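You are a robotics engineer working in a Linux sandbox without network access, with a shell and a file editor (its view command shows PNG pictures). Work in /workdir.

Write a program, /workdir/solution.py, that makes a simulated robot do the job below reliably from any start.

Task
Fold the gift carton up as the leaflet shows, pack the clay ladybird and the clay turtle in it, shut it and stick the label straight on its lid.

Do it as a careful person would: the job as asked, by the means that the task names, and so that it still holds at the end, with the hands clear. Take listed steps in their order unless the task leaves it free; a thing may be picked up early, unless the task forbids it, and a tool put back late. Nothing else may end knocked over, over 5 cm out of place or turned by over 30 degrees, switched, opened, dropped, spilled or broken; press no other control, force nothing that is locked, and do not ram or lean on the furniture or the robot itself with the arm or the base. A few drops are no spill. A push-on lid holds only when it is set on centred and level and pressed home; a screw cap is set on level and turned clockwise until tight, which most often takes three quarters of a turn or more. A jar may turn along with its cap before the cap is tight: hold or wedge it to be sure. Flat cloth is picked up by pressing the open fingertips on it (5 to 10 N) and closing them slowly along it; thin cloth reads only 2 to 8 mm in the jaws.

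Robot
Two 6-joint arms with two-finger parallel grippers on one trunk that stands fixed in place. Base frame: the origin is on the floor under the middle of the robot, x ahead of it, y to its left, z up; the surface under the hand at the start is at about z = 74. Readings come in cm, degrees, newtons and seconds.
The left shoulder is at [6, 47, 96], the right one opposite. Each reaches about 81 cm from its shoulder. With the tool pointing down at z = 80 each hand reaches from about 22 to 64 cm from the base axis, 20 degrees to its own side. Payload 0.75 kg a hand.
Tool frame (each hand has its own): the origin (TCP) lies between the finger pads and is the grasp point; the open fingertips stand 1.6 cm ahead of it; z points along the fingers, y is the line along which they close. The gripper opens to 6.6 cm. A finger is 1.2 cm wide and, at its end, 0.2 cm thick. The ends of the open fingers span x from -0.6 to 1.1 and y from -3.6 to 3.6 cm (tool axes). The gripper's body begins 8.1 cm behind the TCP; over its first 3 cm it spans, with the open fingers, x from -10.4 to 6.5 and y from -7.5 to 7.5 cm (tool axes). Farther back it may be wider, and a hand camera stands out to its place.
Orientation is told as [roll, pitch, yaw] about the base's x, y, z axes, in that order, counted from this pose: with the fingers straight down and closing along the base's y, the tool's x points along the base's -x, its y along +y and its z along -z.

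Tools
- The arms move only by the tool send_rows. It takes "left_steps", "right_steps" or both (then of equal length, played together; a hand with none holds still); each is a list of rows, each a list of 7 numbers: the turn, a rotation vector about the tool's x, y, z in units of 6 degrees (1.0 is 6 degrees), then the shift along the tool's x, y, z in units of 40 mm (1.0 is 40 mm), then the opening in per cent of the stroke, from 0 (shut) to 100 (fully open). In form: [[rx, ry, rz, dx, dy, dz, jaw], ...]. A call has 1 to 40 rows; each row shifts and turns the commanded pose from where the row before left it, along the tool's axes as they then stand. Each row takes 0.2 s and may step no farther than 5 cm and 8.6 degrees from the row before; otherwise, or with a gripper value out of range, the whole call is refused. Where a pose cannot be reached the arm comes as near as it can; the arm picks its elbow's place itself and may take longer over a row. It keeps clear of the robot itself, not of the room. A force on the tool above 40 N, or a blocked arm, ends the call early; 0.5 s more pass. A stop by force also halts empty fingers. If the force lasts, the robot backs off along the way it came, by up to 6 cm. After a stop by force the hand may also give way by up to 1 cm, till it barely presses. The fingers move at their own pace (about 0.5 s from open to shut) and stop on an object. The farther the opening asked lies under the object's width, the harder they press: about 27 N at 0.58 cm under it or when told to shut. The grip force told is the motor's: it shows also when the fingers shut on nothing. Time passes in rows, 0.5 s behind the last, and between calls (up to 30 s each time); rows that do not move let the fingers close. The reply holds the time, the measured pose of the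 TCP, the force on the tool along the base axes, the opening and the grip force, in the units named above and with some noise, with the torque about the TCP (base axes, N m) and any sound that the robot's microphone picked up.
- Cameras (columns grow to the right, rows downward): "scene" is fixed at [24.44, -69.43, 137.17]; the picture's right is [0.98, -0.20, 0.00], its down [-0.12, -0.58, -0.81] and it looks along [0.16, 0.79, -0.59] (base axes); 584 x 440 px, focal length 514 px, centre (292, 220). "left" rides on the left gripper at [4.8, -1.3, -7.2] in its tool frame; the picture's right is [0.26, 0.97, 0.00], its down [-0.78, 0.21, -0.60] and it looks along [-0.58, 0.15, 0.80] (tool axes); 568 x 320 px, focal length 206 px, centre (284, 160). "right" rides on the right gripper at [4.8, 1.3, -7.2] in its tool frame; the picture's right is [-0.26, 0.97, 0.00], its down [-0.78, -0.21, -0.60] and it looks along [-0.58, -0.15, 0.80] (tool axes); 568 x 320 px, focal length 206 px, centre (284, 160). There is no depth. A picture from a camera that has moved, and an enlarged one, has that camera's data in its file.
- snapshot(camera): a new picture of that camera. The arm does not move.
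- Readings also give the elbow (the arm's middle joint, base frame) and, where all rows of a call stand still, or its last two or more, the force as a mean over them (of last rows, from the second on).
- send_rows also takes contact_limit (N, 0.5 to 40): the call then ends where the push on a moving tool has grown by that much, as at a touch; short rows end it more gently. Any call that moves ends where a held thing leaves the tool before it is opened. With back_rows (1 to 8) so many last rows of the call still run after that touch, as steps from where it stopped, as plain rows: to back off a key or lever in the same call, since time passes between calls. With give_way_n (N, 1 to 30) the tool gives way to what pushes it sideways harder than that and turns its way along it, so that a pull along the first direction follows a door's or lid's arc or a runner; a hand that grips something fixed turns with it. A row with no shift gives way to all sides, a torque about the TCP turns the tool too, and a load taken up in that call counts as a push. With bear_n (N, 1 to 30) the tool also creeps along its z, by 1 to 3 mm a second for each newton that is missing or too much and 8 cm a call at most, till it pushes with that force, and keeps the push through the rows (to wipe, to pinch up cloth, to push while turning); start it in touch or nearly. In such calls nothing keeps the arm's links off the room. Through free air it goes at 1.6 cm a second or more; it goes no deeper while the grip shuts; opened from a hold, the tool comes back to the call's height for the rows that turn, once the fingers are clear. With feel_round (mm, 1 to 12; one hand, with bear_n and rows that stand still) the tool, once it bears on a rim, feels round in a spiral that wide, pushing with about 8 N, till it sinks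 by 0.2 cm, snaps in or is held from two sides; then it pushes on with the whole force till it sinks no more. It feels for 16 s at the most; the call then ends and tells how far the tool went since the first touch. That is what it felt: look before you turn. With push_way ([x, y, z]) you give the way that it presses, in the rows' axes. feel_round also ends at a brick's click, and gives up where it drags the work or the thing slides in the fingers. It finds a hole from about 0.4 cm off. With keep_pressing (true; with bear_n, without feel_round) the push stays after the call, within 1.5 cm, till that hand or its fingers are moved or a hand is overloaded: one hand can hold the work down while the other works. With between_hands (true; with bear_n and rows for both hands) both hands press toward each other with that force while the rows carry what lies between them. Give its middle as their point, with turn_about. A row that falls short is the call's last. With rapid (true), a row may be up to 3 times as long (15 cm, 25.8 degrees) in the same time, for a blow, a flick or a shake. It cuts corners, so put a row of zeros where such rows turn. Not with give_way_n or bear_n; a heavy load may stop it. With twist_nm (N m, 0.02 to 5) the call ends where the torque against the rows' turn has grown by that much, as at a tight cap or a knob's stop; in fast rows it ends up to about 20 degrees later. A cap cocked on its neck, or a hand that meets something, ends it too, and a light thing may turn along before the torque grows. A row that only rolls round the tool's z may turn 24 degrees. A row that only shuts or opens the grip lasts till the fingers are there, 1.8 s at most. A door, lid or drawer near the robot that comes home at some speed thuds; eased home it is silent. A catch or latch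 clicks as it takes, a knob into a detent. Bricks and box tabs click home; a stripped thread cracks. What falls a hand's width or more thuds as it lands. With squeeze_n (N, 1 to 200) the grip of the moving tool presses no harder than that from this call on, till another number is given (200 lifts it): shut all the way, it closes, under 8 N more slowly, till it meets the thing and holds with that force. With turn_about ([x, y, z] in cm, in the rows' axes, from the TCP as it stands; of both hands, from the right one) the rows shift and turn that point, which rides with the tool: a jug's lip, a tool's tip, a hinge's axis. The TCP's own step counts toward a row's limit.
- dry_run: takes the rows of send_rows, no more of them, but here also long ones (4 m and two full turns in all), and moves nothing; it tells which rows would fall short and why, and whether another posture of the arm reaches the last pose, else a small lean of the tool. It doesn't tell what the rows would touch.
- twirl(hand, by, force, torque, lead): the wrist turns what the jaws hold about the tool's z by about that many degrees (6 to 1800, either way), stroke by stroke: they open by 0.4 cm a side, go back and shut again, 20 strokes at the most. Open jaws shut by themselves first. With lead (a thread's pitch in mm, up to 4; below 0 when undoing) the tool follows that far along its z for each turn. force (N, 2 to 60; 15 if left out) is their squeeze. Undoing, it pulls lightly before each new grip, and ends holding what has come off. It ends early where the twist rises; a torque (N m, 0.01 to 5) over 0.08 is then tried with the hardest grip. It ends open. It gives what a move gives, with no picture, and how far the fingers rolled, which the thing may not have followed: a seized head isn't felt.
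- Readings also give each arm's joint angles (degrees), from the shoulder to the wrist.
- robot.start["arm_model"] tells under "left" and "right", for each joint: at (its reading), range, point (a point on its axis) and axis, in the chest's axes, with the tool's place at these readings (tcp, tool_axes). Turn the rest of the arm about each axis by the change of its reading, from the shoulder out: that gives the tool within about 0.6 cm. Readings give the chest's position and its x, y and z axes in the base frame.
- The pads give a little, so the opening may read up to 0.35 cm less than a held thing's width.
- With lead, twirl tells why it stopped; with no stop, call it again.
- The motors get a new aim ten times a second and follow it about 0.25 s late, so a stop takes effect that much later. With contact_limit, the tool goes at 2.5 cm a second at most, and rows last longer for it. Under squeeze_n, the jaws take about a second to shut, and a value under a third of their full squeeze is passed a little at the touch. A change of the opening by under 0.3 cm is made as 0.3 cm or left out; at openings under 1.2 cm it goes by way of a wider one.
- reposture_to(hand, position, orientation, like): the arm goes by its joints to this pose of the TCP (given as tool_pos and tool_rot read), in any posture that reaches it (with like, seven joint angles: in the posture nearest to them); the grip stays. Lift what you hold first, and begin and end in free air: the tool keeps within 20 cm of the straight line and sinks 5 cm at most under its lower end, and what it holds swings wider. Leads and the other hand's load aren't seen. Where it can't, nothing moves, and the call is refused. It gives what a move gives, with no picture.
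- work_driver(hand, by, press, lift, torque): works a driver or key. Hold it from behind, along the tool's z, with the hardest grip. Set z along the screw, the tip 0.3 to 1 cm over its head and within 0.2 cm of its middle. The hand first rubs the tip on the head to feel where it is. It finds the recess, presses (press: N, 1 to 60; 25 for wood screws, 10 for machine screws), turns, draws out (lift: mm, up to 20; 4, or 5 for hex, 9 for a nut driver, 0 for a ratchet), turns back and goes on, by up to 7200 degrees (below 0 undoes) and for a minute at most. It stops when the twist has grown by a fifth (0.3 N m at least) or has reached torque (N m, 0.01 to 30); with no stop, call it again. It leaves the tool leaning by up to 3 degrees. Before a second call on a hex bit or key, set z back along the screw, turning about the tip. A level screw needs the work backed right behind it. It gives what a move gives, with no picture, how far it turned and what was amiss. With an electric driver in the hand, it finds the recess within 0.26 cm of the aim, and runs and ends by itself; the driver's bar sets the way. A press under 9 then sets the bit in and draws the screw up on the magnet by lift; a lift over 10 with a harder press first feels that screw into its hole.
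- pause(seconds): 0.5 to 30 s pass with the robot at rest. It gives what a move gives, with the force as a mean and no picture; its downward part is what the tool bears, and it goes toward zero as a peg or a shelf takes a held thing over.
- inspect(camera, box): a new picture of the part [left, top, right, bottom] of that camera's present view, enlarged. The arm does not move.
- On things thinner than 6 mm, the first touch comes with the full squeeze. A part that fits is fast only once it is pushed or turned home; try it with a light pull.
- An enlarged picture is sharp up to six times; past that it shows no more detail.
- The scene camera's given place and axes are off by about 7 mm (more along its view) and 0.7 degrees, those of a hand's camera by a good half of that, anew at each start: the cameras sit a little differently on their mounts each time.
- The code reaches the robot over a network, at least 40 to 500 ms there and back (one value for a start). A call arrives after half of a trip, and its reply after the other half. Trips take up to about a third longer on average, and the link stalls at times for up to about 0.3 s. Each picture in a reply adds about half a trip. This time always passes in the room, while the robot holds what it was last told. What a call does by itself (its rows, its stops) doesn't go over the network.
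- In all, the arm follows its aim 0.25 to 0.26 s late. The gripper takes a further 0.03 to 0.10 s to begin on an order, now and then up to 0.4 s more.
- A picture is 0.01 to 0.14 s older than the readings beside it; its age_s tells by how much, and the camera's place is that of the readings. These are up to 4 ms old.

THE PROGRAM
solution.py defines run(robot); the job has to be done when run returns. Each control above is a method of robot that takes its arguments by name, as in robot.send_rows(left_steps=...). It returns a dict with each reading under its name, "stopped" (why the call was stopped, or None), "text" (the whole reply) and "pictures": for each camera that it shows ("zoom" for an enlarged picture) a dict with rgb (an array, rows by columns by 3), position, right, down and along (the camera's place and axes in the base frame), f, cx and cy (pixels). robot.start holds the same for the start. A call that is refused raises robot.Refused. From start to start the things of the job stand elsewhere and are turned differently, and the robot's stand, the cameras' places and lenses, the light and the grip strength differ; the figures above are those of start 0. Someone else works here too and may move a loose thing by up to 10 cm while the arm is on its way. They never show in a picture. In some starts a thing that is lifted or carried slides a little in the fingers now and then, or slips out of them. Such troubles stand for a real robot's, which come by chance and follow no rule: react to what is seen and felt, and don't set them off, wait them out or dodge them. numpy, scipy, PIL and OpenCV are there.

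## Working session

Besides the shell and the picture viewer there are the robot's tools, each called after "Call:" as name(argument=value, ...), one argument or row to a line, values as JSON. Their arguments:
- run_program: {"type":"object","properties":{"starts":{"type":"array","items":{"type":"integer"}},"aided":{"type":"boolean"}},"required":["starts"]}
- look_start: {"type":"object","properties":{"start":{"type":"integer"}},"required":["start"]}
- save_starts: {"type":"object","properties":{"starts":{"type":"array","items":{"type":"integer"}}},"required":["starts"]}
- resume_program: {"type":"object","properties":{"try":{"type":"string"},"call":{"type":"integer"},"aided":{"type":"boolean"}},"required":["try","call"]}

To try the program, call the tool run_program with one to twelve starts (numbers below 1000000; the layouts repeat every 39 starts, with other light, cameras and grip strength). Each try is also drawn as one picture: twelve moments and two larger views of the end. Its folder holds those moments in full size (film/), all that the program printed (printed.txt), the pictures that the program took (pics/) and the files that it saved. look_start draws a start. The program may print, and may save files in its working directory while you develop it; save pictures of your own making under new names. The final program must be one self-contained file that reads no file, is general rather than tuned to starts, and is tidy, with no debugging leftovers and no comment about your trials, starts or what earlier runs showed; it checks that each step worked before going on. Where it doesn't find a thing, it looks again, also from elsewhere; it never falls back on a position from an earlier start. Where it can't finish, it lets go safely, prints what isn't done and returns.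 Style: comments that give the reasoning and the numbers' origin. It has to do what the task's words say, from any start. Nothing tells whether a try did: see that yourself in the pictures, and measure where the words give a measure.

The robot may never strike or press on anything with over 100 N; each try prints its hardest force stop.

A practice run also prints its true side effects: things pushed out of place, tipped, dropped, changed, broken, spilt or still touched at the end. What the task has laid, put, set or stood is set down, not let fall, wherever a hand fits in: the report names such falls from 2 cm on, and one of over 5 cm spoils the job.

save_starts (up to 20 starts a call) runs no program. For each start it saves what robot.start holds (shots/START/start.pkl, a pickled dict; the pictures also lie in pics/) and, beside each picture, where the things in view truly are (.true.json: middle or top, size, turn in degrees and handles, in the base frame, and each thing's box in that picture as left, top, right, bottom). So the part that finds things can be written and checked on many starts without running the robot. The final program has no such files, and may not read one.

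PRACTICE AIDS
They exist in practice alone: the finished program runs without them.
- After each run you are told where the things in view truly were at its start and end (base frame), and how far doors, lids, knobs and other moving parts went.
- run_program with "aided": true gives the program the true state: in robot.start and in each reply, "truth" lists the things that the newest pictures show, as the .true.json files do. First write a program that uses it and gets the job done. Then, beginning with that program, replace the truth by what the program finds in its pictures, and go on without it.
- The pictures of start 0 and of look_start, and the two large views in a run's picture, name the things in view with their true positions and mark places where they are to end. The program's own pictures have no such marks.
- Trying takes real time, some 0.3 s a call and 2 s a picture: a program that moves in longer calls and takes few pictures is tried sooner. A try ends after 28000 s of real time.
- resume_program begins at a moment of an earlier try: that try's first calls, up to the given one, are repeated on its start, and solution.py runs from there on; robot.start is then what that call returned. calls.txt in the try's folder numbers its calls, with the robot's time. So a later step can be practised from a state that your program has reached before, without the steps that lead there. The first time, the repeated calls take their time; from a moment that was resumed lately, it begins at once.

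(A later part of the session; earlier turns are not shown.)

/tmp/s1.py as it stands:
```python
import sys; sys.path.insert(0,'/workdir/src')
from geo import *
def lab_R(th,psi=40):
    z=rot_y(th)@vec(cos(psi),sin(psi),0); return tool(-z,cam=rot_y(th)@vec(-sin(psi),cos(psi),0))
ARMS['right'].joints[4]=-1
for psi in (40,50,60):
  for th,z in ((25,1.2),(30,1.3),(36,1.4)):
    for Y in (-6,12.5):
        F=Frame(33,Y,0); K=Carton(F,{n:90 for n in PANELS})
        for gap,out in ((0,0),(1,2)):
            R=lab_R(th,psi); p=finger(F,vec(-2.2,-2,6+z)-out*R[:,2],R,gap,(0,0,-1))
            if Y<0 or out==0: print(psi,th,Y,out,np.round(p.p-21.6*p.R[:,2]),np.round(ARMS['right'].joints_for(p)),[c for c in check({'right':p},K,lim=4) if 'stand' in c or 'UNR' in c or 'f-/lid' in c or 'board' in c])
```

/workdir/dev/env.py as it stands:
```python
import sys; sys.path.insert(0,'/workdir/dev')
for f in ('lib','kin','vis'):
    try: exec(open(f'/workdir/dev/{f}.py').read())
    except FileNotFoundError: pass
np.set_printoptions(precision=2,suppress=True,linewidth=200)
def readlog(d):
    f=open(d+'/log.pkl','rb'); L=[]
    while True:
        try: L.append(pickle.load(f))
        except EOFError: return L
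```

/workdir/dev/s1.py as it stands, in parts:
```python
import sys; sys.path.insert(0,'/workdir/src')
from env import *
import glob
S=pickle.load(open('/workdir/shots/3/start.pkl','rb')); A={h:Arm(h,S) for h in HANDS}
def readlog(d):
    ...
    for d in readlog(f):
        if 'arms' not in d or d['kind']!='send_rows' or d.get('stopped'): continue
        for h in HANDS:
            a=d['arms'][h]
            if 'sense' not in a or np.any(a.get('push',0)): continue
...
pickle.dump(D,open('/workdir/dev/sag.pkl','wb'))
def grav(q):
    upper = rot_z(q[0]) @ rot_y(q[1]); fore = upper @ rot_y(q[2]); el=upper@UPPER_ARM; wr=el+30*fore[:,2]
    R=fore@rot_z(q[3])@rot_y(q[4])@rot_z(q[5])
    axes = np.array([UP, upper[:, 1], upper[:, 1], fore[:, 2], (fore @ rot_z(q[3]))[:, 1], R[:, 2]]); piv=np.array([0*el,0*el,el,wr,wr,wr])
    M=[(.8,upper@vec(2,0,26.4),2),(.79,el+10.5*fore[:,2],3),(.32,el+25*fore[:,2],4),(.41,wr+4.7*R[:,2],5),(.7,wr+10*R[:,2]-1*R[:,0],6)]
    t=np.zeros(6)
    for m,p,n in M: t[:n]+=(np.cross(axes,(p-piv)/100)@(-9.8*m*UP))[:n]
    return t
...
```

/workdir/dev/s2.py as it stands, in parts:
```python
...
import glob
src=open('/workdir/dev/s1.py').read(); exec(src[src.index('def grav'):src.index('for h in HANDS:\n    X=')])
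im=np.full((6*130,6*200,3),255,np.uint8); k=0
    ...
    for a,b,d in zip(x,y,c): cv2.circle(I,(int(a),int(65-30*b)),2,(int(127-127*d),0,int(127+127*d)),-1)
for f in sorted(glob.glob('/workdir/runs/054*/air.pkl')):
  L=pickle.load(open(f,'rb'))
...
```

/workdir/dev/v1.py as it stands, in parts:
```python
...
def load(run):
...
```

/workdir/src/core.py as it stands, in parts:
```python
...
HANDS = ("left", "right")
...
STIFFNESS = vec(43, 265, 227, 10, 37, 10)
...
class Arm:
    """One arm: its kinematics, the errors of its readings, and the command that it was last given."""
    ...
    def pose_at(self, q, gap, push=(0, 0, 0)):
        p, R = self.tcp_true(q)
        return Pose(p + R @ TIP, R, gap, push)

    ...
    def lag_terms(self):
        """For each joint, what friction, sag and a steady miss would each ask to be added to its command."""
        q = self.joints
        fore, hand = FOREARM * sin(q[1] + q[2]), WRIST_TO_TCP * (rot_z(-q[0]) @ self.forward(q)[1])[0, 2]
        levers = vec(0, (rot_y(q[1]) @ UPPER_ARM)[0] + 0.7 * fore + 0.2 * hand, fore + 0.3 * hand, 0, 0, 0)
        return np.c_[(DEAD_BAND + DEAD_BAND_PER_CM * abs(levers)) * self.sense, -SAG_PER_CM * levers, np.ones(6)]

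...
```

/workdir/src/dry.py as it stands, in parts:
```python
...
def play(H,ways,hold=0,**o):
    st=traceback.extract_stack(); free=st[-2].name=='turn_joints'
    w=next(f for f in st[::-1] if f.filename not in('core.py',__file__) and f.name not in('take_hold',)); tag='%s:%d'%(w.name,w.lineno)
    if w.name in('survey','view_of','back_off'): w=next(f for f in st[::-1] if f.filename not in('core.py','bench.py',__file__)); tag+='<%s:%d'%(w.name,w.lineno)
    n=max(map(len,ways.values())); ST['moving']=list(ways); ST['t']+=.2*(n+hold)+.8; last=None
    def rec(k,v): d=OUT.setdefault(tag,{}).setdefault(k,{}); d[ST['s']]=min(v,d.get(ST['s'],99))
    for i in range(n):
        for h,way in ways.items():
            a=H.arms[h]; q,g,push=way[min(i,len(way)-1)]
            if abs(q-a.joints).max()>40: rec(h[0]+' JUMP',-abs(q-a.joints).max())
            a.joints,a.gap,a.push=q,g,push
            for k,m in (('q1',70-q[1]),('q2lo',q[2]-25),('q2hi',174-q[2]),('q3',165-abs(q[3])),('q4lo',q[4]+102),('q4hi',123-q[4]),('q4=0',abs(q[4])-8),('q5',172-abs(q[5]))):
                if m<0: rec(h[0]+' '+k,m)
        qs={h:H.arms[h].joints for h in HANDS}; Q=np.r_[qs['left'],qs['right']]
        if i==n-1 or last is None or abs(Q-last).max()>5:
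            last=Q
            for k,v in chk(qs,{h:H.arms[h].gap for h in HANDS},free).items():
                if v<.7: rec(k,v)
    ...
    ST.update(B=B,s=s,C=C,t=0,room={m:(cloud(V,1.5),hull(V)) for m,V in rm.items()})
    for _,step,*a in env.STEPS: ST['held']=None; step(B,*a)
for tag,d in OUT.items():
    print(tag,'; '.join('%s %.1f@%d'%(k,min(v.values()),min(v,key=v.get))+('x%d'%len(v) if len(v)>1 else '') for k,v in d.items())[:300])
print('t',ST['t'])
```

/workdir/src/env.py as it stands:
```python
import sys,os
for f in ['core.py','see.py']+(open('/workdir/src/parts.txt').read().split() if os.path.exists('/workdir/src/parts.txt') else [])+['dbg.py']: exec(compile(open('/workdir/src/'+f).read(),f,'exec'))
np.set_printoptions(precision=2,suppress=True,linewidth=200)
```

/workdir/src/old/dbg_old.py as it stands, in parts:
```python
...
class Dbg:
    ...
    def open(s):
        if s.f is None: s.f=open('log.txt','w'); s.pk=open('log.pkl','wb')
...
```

View /workdir/dev/v.png

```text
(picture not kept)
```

```bash
cd /workdir/src; cat > ../dev/s3.py <<'EOF'
import sys; sys.path.insert(0,'/workdir/src')
from env import *
src=open('/workdir/dev/s1.py').read(); exec(src[src.index('def grav'):src.index('for h in HANDS:\n    X=')])
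L=pickle.load(open('/workdir/runs/054_start16/air.pkl','rb')); h='right'; last=np.zeros(6)
for i,(c,w,d) in enumerate(L):
    x=d[h]
    if abs(x[6:12]-last).max()>.05: print(i,c[:4],w[:22].ljust(22),' '.join('%5.2f%s'%(v,'+' if s>.9 else '-' if s<-.9 else '~') for v,s in zip(x[6:12]-x[:6],x[12:18])),np.degrees(grav(x[:6])/STIFFNESS)[1:3].round(1))
    last=x[6:12]
EOF
python3 ../dev/s3.py | head -60
```

```text
0 send survey+4                0.09- -0.64-  0.15+ -0.12+ -0.23-  0.13- [1.9 1.3]
1 send pry_up_back_wall+26     0.23- -0.34-  0.49+ -3.33- -0.57-  2.79+ [1.2 1.4]
2 repo reposture+5            -0.11- -0.70- -0.14+ 178.42- -0.26- 181.56+ [1.2 1.4]
3 send pry_up_back_wall+26     0.34+  0.03+ -0.98-  0.59- -0.18- -0.26+ [2.  1.2]
4 send pry_up_back_wall+28     0.20+ -0.21+ -0.13+  0.25+ -0.31-  0.47- [2.1 1. ]
5 send pry_up_back_wall+29     0.13+ -0.44+ -0.30+  0.60+ -0.26- -0.38- [2.1 1. ]
6 send pry_up_back_wall+29     0.09+ -0.62+ -0.40+  0.38+ -0.29- -0.02- [2.1 1. ]
8 send pry_up_back_wall+31     0.08+ -0.45+ -0.41-  0.72- -0.00+ -0.57+ [2.1 1. ]
9 send pry_up_back_wall+34     0.12+ -1.87- -0.78-  0.83- -0.01+ -0.55+ [2.1 1.1]
10 send pry_up_back_wall+34     0.20+ -1.78- -1.01-  0.10-  0.21+  0.26+ [2.1 1.1]
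11 send pry_up_back_wall+36    -0.00- -2.10-  0.29+  0.67+ -0.08- -0.34- [2.1 1.1]
12 send pry_up_back_wall+37    -0.04+ -0.22+ -1.04- -0.29- -0.06+  0.46+ [2.2 1.1]
13 send pry_up_back_wall+38     0.01+ -0.31+ -0.56-  0.81- -0.17+ -0.68+ [2.4 1.1]
14 send pry_up_back_wall+41    -0.21- -1.64~ -0.51~  0.55- -0.47- -0.54- [2.4 1.1]
15 send pry_up_back_wall+41    -0.12~ -0.45+ -0.71-  0.26- -0.16-  0.08- [2.5 1.1]
16 send pry_up_back_wall+42    -0.19- -0.44+ -0.86- -0.06- -0.34-  0.46+ [2.6 1.2]
21 send overfold_walls+13      -0.21- -2.28-  0.53+  0.86+  0.13+ -0.46- [2.5 1.1]
25 send both_to+5               0.03~ -1.04+  0.09-  0.21- -0.13- -0.30+ [2.8 1.2]
27 send both_to+5               0.04+ -2.22-  0.27+  0.59+  0.29+ -0.60- [2.5 1.2]
28 send both_to+5               0.17+ -2.16-  0.40+  0.79+  0.59+ -0.61- [2.4 1.2]
30 send both_to+5              -0.06+ -0.16+ -0.20+  0.30+ -0.08+  0.12- [2.4 1.2]
32 send overfold_walls+36      -0.15- -1.62- -1.39- -0.26- -0.40-  0.72+ [2.1 1.2]
33 send survey+4                0.05- -1.06- -0.59+ -0.34+  0.37+  0.74+ [1.2 1.4]
35 repo reposture+5            -0.08- -1.00- -0.70+ 180.79+ -0.18+ 180.01+ [1.2 1.4]
36 send survey+4                0.01+ -0.02+ -1.67-  0.25+  0.71+  0.19+ [1.9 1.3]
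37 send press_floor+7          -0.08+ -0.04+ -1.56-  0.25+  0.56+  0.10+ [1.9 1.3]
40 send fold_ear+13             0.01- -1.24-  0.08+ -0.93- -0.55-  0.78+ [1.2 1.4]
41 repo reposture+5            -0.15- -1.21- -0.24+ 180.91- -0.31- 179.31+ [1.2 1.4]
42 send fold_ear+13             0.74+  0.45+ -0.45+  0.70-  0.17- -0.35+ [1.5 1. ]
43 send fold_ear+14             0.39+ -0.21+ -0.81-  0.66+ -0.30- -0.25- [1.7 0.9]
44 send fold_ear+15             0.32+ -0.37+ -0.62-  0.30+ -0.31-  0.02- [1.7 0.9]
45 send fold_ear+15             0.22+ -0.44+ -0.53-  0.26+ -0.32-  0.08- [1.7 0.9]
46 send fold_ear+16             0.09+ -1.16- -0.55-  0.54+  0.10+ -0.02+ [2. 1.]
47 send fold_ear+17             0.17+ -1.39- -0.04+ -0.02+  0.21+  0.21- [2.1 1. ]
49 send fold_ear+19             0.14- -1.63- -0.11+ -0.27- -0.15-  0.59+ [1.7 1. ]
50 send fold_ear+13             0.29-  0.05+ -1.29-  0.25- -0.19- -0.05+ [2.1 1.2]
51 send fold_ear+14            -0.04+ -0.09+ -1.34-  0.33+ -0.15+  0.13- [2.2 1.1]
52 send fold_ear+15            -0.08+ -0.22+ -1.28- -0.06+ -0.36+  0.48- [2.2 1.1]
53 send fold_ear+15            -0.12+ -0.25+ -1.26- -0.07+ -0.49+  0.50- [2.2 1.1]
54 send fold_ear+16            -0.03~ -0.75+ -0.49- -0.06- -0.24- -0.12- [2.3 1.1]
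55 send fold_ear+17             0.01- -0.38+ -0.85-  0.01- -0.22-  0.32+ [2.4 1.1]
57 send fold_ear+19             0.01- -2.14-  0.10+ -0.42- -0.12-  0.69+ [2.1 1.1]
59 send back_off+11             0.19- -1.70- -1.12- -0.22- -0.04-  0.51+ [1.6 1.2]
60 send survey+4                0.32+ -1.16- -0.46+  0.64+  0.66+ -0.22- [1.2 1.4]
61 repo reposture+5             0.36+ -1.13- -0.67+ 179.62+  0.31+ -178.99- [1.2 1.4]
62 send survey+4               -0.03+ -0.04+ -1.69-  0.42+  0.86+ -0.02- [1.9 1.3]
63 send pinch_right_side+4     -0.09+ -0.41+ -0.96-  0.42+  0.54+ -0.02- [2.  1.3]
69 send pinch_right_side+12    -0.08- -1.27- -0.28+ -0.10+  0.11-  0.06- [1.4 1. ]
70 send pinch_right_side+13     0.13- -0.06+ -0.09+  0.53+  0.25+ -0.25- [1.5 0.8]
71 send pinch_right_side+14     0.33+ -0.19+ -0.82-  0.65+ -0.24- -0.10+ [1.6 0.9]
72 send pinch_right_side+15    -0.02~ -1.75- -0.84- -0.72-  0.04-  0.91+ [1.6 0.9]
73 send raise_flap+4            0.22+ -0.24+ -1.16- -0.48-  0.20+  0.66+ [2.1 1.3]
74 send raise_flap+5            0.38+ -1.61- -1.51- -1.38-  0.50+  1.75+ [1.5 1.2]
75 send roll_side+16            0.13+ -0.21+ -1.17-  0.06-  0.16+ -0.14- [1.7 1.2]
76 send roll_side+17            0.23+ -0.50+ -0.56-  0.02- -0.21+  0.20+ [2.5 1.3]
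77 send roll_side+19           -0.08- -2.36-  0.14+  0.55+ -0.35- -0.06- [2.5 1.2]
79 send pinch_right_side+20     0.10+  0.06+ -1.86- -0.11-  1.02+  0.12+ [2.5 1.2]
92 send close_left_side+6      -0.11- -2.08- -1.25-  0.15+  0.33+ -0.07- [2.5 1.2]
94 send close_left_side+8       0.25+ -0.04+ -0.77+ -0.08-  0.45-  0.44+ [2.5 1.2]
110 send latch_side+3            0.10~ -0.20+ -1.20+  0.10-  0.46-  0.37+ [2.5 1.2]
```

```bash
cd /workdir/src; python3 - <<'EOF'
from env import *
L=pickle.load(open('/workdir/runs/054_start16/air.pkl','rb')); h='right'
for i in (35,36,37,75,76,77,78,79,80,92):
    x=L[i][2][h]; print(i,'goal',x[18:24],'cmd-goal',x[6:12]-x[18:24],'read-goal',x[:6]-x[18:24])
EOF
```

```text
35 goal [ 30.   -10.   115.   -55.3   14.   -58.45] cmd-goal [ -0.14  -0.79  -0.18 180.31  -0.28 180.16] read-goal [-0.05  0.21  0.52 -0.47 -0.09  0.15]
36 goal [ 50.13  17.34  66.28   9.59  84.83 -39.77] cmd-goal [ 0.24 -0.27 -1.06  0.31  0.28  0.16] read-goal [ 0.23 -0.25  0.61  0.06 -0.43 -0.03]
37 goal [ 50.13  17.34  66.28   9.59  84.83 -39.77] cmd-goal [ 0.2  -0.18 -1.38  0.3   0.42  0.16] read-goal [ 0.28 -0.13  0.18  0.05 -0.14  0.06]
75 goal [  53.99    9.93  102.59    0.69   45.42 -128.47] cmd-goal [ 0.19 -0.07 -1.35  0.18  0.32 -0.  ] read-goal [ 0.07  0.14 -0.18  0.12  0.16  0.13]
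76 goal [  64.09   37.18   65.25   -7.02   61.21 -114.79] cmd-goal [ 0.19 -0.17 -1.36  0.16  0.3   0.06] read-goal [-0.04  0.33 -0.8   0.15  0.51 -0.14]
77 goal [  64.6    42.06   64.55  -10.62   63.58 -112.05] cmd-goal [-0.07 -1.77 -0.3   0.28 -0.18 -0.02] read-goal [ 0.01  0.59 -0.44 -0.27  0.18  0.05]
78 goal [  64.6    42.06   64.55  -10.62   63.58 -112.05] cmd-goal [-0.07 -1.77 -0.3   0.28 -0.18 -0.02] read-goal [-0.18  0.34  0.03  0.43 -0.26 -0.37]
79 goal [  65.04   43.75   60.41  -11.7    68.85 -111.63] cmd-goal [ 0.19 -0.18 -1.33  0.16  0.3   0.06] read-goal [ 0.09 -0.23  0.53  0.28 -0.72 -0.05]
80 goal [  65.04   43.75   60.41  -11.7    68.85 -111.63] cmd-goal [ 0.19 -0.18 -1.33  0.16  0.3   0.06] read-goal [ 0.09 -0.19  0.43  0.28 -0.66 -0.07]
92 goal [  64.69   39.87   58.81  -10.46   72.31 -113.37] cmd-goal [-0.07 -1.76 -1.35  0.28  0.3  -0.02] read-goal [ 0.05  0.31 -0.1   0.13 -0.03  0.05]
```

```bash
cd /workdir/src; cat > ../dev/s4.py <<'EOF'
import sys; sys.path.insert(0,'/workdir/src')
from env import *
import glob
src=open('/workdir/dev/s1.py').read(); exec(src[src.index('def grav'):src.index('for h in HANDS:\n    X=')])
S=pickle.load(open('/workdir/shots/3/start.pkl','rb')); A={h:Arm(h,S) for h in HANDS}
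for f in sorted(glob.glob('/workdir/runs/054*/air.pkl')):
  L=pickle.load(open(f,'rb'))
  for h in HANDS:
    a=A[h]; first=next(i for i,(c,w,d) in enumerate(L) if c!='send_rows' and abs(d[h][9]-d[h][3])>90)
    X=np.array([d[h] for c,w,d in L[first:] if c=='send_rows'][:-1]); X=X[np.r_[True,abs(np.diff(X[:,6:12],axis=0)).max(1)>.05]]; X=X[abs(X[:,4])>16]
    q,qc,s,g=X[:,:6],X[:,6:12],X[:,12:18],X[:,18:]; P=lambda Q:np.array([a.pose_at(x,0).p for x in Q]); T=np.degrees(np.array([grav(x) for x in q])/STIFFNESS)
    T2=[]
    for x,ss in zip(q,s): a.joints=x; a.sense=ss; T2.append(a.lag_terms())
    T2=np.array(T2); out=[np.sqrt(((P(q)-P(g))**2).mean(0))]; par=[]
    for mode in (0,1):
        R=np.zeros_like(q)
        for j in range(6):
            B=T2[:,j] if mode==0 else np.c_[s[:,j],s[:,j]*abs(T[:,j]),-T[:,j],np.ones(len(q))]; y=(qc-q)[:,j]
            r=least_squares(lambda x:np.r_[B@x-y,.1*x],np.zeros(B.shape[1])); R[:,j]=r.fun[:len(q)]
            if mode==0: par.append(r.x)
        out.append(np.sqrt(((P(q+R)-P(q))**2).mean(0)))
    print(f[18:25],h[0],*out,'fr',np.array(par)[:,0],'sag',np.array(par)[1:3,1:].ravel())
EOF
python3 ../dev/s4.py
```

```text
start16 l [0.3  0.17 0.29] [0.27 0.17 0.23] [0.28 0.18 0.22] fr [-0.14  1.06  0.76  0.63  0.82  0.32] sag [ 1.32  0.1   0.44 -0.17]
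start16 r [0.14 0.16 0.42] [0.14 0.16 0.28] [0.13 0.16 0.28] fr [0.42 0.93 0.73 0.62 0.7  1.46] sag [1.26 0.38 3.91 0.86]
start3/ l [0.27 0.21 0.39] [0.25 0.19 0.29] [0.26 0.2  0.27] fr [0.18 1.01 0.8  0.94 0.86 0.76] sag [ 1.05  0.2  -0.41 -0.55]
start3/ r [0.13 0.11 0.4 ] [0.09 0.1  0.19] [0.08 0.11 0.19] fr [0.46 0.92 0.68 0.91 0.45 1.43] sag [ 1.37  0.4   1.12 -0.11]
start47 l [0.14 0.15 0.42] [0.11 0.11 0.14] [0.12 0.09 0.1 ] fr [0.94 0.86 0.77 1.14 0.57 1.14] sag [ 0.8  -0.23  0.82 -0.09]
start47 r [0.19 0.26 0.45] [0.2  0.23 0.34] [0.19 0.21 0.34] fr [0.54 0.85 0.97 0.87 0.92 0.69] sag [ 1.17  0.31 -0.46 -0.48]
```

```bash
cd /workdir/src; python3 - <<'EOF'
from env import *
L=pickle.load(open('/workdir/runs/054_start3/air.pkl','rb')); h='left'; n=0
F=lambda x:' '.join('%5.2f'%v for v in x)
for i in range(4,len(L)-1):
    w,x,y=(L[k][2][h] for k in(i-1,i,i+1))
    if abs(x[6:12]-w[6:12]).max()>.05 and abs(x[6:12]-y[6:12]).max()<.01 and abs(x[4])>16:
        print(i,L[i][1][:20].ljust(20),''.join('+' if s>.9 else '-' if s<-.9 else '~' for s in x[12:18]),'miss',F(x[6:12]-x[:6]),' then moved',F(y[:6]-x[:6]))
EOF
```

```text
7 pry_up_back_wall+30  -+++-~ miss  0.07  0.27  0.62 -0.41 -0.74 -0.20  then moved  0.02  0.03  0.04 -0.01  0.02  0.02
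23 overfold_walls+16    -+--+- miss -0.22 -0.05 -0.81 -0.15  0.22 -0.52  then moved -0.01  0.03 -0.16  0.04  0.29 -0.51
25 both_to+5            ++---- miss  0.13 -0.14 -1.24 -0.47 -0.60 -0.44  then moved  0.01  0.07 -0.14 -0.07 -0.10  0.03
28 both_to+5            ++-~-- miss  0.06 -0.21 -0.98 -0.52 -0.19 -0.23  then moved  0.01  0.03 -0.05 -0.03 -0.11 -0.01
31 overfold_walls+36    +--+-- miss  0.22 -0.82 -0.98  0.12 -0.35 -0.00  then moved  0.05 -0.07 -0.26  0.39 -0.07 -0.22
38 press_floor+8        -++--+ miss -0.26 -0.62  0.29 -0.18 -0.46 -0.03  then moved -0.01  0.01  0.08 -0.02 -0.08  0.01
56 back_off+11          +-+-++ miss  0.37 -1.89  0.13 -0.67  0.21  0.55  then moved  0.07 -0.17  0.21 -0.18  0.06  0.24
65 pinch_right_side+6   -+++-- miss -0.09 -0.01 -0.14  0.45 -0.52 -0.36  then moved -0.02  0.17 -0.12 -0.04  0.13 -0.10
68 pinch_right_side+13  ++--++ miss  0.09 -0.06 -1.14 -0.10  0.41 -0.21  then moved  0.00  0.10 -0.20 -0.08  0.16 -0.08
70 pinch_right_side+15  -~++-- miss -0.13 -1.19 -0.23  0.52 -0.36 -0.43  then moved  0.01 -0.09  0.08  0.01 -0.10  0.00
82 pinch_right_side+23  -+++-- miss -0.01 -0.12 -0.02  0.64 -0.60 -0.60  then moved -0.03  0.13  0.17  0.12 -0.21 -0.31
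86 pinch_right_side+27  ++--++ miss  0.18 -0.16 -0.90 -0.03  0.08  0.19  then moved  0.01  0.01 -0.05 -0.01  0.03  0.01
97 roll_side+19         +-+--+ miss  0.28 -1.70  0.14 -0.35 -0.81  0.45  then moved  0.07 -0.16  0.36 -0.29 -0.45  0.32
99 latch_side+3         -+-++- miss -0.14 -0.17 -0.69  0.26 -0.05 -0.50  then moved  0.02  0.01 -0.04 -0.01  0.02  0.03
101 latch_side+5         ++++-- miss  0.26 -0.32  0.01 -0.09 -0.51  0.12  then moved  0.07  0.04 -0.00 -0.10  0.01  0.03
107 press_rim+7          +---++ miss  0.18 -1.85 -0.41  0.03 -0.50  0.01  then moved  0.05 -0.04 -0.03 -0.12  0.02  0.09
121 back_off+11          +---++ miss  0.21 -1.55 -0.33 -0.13 -0.46 -0.08  then moved  0.08 -0.07 -0.18 -0.07  0.12  0.00
124 anchor+2             +-+--- miss  0.19 -1.34  0.18 -0.25 -0.65 -0.26  then moved  0.00 -0.03  0.01  0.02 -0.01 -0.10
133 bend_tuck+12         -+---+ miss -0.12 -0.15 -0.63 -0.72 -0.13  0.71  then moved  0.01  0.15 -0.35 -0.04 -0.06 -0.05
142 bend_wing+19         -+--++ miss -0.08 -0.01 -1.12 -0.31  0.04 -0.03  then moved  0.04  0.20 -0.35 -0.01 -0.09 -0.01
```

```bash
cd /workdir/src; python3 - <<'EOF'
from env import *
S=pickle.load(open('/workdir/shots/3/start.pkl','rb')); print(S['arm_model']['left']['range'],S['arm_model']['left']['point'][1],S['arm_model']['right']['point'][1])
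L=pickle.load(open('/workdir/dev/lay.pkl','rb'))
print(' '.join('%d:(%.0f,%.1f)'%(s,*L[s]['gift carton']['centre'][:2]) for s in sorted(range(39),key=lambda s:L[s]['gift carton']['centre'][1])))
EOF
```

```text
[[-175.0, 175.0], [-104.0, 70.0], [0.0, 0.0], [2.0, 178.0], [-175.0, 175.0], [-105.0, 126.0], [-175.0, 175.0]] [6.0, 47.0, 0.0] [6.0, -47.0, 0.0]
11:(33,-6.1) 25:(28,-5.6) 15:(29,-5.2) 35:(29,-5.1) 19:(28,-4.2) 23:(29,-2.8) 2:(33,-2.0) 7:(34,-2.0) 29:(34,-2.0) 30:(29,-2.0) 36:(34,-2.0) 37:(34,-2.0) 32:(39,-0.9) 18:(39,-0.4) 33:(34,0.0) 3:(34,0.1) 34:(39,1.1) 6:(33,1.5) 0:(29,1.7) 10:(28,1.7) 5:(29,3.0) 14:(34,3.0) 28:(33,4.4) 26:(34,4.6) 8:(34,5.8) 9:(28,5.9) 24:(29,6.3) 38:(29,8.0) 21:(34,8.6) 12:(28,8.7) 1:(33,9.7) 16:(34,10.8) 17:(34,13.0) 20:(34,13.0) 22:(29,13.0) 27:(29,13.0) 31:(29,13.0) 13:(34,13.2) 4:(34,15.4)
```

```bash
cd /workdir/src; python3 - <<'EOF'
s=open('dry.py').read()
s=s.replace("            a.joints,a.gap,a.push=q,g,push\n","            a.joints,a.gap,a.push=q,g,push\n            if not free: QS.setdefault((w.name,h[0]),[]).append(q)\n")
s=s.replace("ST={};","ST={}; QS={};").replace("    for _,step,*a in env.STEPS: ST['held']=None; step(B,*a)\n","""    QS.clear()
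    for _,step,*a in env.STEPS: ST['held']=None; step(B,*a)
    for k,Q in QS.items():
        if re.search(os.environ.get('Q','^$'),k[0]): print(s,*k,' '.join('%d..%d'%v for v in zip(np.min(Q,0)[1:],np.max(Q,0)[1:])))
""").replace("for tag,d in OUT.items():\n","for tag,d in OUT.items():\n  if re.search(os.environ.get('T','.'),tag):\n")
open('dry.py','w').write(s)
EOF
T=xxx Q='pry|overf|both|press_|fold_ear$|roll_side|latch|wing|tuck|raise|close_l|pinch_r' python3 dry.py 11 4
```

```text
11 pry_up_back_wall r 22..44 98..128 -107..-56 -63..-45 -105..-57
11 pry_up_back_wall l 38..46 78..79 0..0 28..37 89..89
11 overfold_walls r 22..49 82..105 -112..-91 -85..-49 -115..-69
11 overfold_walls l 0..39 128..142 42..84 -85..-39 -40..83
11 both_to l 20..51 78..134 42..111 -82..-37 -110..71
11 both_to r 38..55 67..100 -111..-92 -79..-41 -131..-63
11 press_floor r 30..42 89..92 13..17 24..32 -139..-135
11 fold_ear l 19..43 104..141 55..94 -52..-45 -68..13
11 press_floor l 29..42 89..92 -17..-13 24..32 135..139
11 fold_ear r 19..43 104..141 -94..-55 -52..-45 -13..68
11 pinch_right_side l 26..41 76..101 0..58 40..61 -111..-50
11 pinch_right_side r 17..35 96..141 -15..117 38..48 -110..-80
11 raise_flap r 4..25 117..136 73..112 31..43 -82..-21
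11 roll_side r 8..36 94..127 -15..12 19..41 -149..-109
11 close_left_side r 28..35 96..97 -15..-12 41..44 -113..-110
11 close_left_side l 15..25 137..142 -114..-100 44..47 77..88
11 raise_flap l 4..23 117..136 -109..-73 31..42 21..78
11 roll_side l 8..36 94..127 -12..15 19..41 109..149
11 latch_side l 25..36 96..97 13..15 39..49 109..111
11 press_rim l 25..28 96..97 12..13 44..49 61..105
11 latch_side r 25..36 95..97 -15..-13 39..49 -111..-109
11 press_rim r 25..28 96..97 -13..-12 44..49 -105..-61
11 bend_tuck l 18..37 110..135 -136..-100 59..77 -40..91
11 bend_wing l 6..31 101..134 -113..107 -55..-14 -63..62
11 bend_wing r 6..31 101..134 -107..113 -55..-14 -62..63
4 pry_up_back_wall r 37..63 56..97 -109..-48 -55..-22 -76..-44
4 pry_up_back_wall l 18..28 110..112 0..0 29..41 89..89
4 overfold_walls r 32..78 21..89 -111..-87 -78..-43 -98..-35
4 overfold_walls l -6..39 142..150 66..104 -86..-51 -36..87
4 both_to l 13..45 92..145 66..118 -89..-48 -99..77
4 both_to r 49..72 31..77 -114..-88 -75..-33 -109..-42
4 press_floor r 43..56 71..81 66..75 18..20 168..177
4 fold_ear l 16..39 114..150 71..106 -61..-53 -62..23
4 press_floor l 15..29 115..117 -47..-27 15..26 159..179
4 fold_ear r 27..52 81..122 -91..-50 -42..-32 -1..81
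4 pinch_right_side l 10..27 102..127 0..81 26..48 -130..-39
4 pinch_right_side r 23..54 57..127 -12..128 34..61 -109..-73
4 raise_flap r 15..31 93..119 60..121 24..32 -72..5
4 roll_side r 22..56 54..105 -12..0 28..62 -125..-108
4 close_left_side r 49..54 57..59 -12..-11 61..62 -110..-109
4 close_left_side l 14..24 143..144 -89..-74 52..56 79..90
4 raise_flap l 0..21 133..143 -87..-61 42..53 35..82
4 roll_side l -1..23 120..141 -34..19 20..26 -178..177
4 latch_side l 10..24 121..122 14..19 25..37 114..119
4 press_rim l 10..13 121..122 11..13 32..37 70..114
4 latch_side r 46..55 56..58 -12..-12 60..67 -109..-109
4 press_rim r 46..48 57..59 -11..-11 63..67 -103..-59
4 bend_tuck l 15..34 121..139 -117..-85 71..87 -38..95
4 bend_wing l -7..23 120..151 -99..115 -64..-16 -53..48
4 bend_wing r 21..50 61..112 -109..123 -67..-4 -79..78
t 713.6000000000008
```

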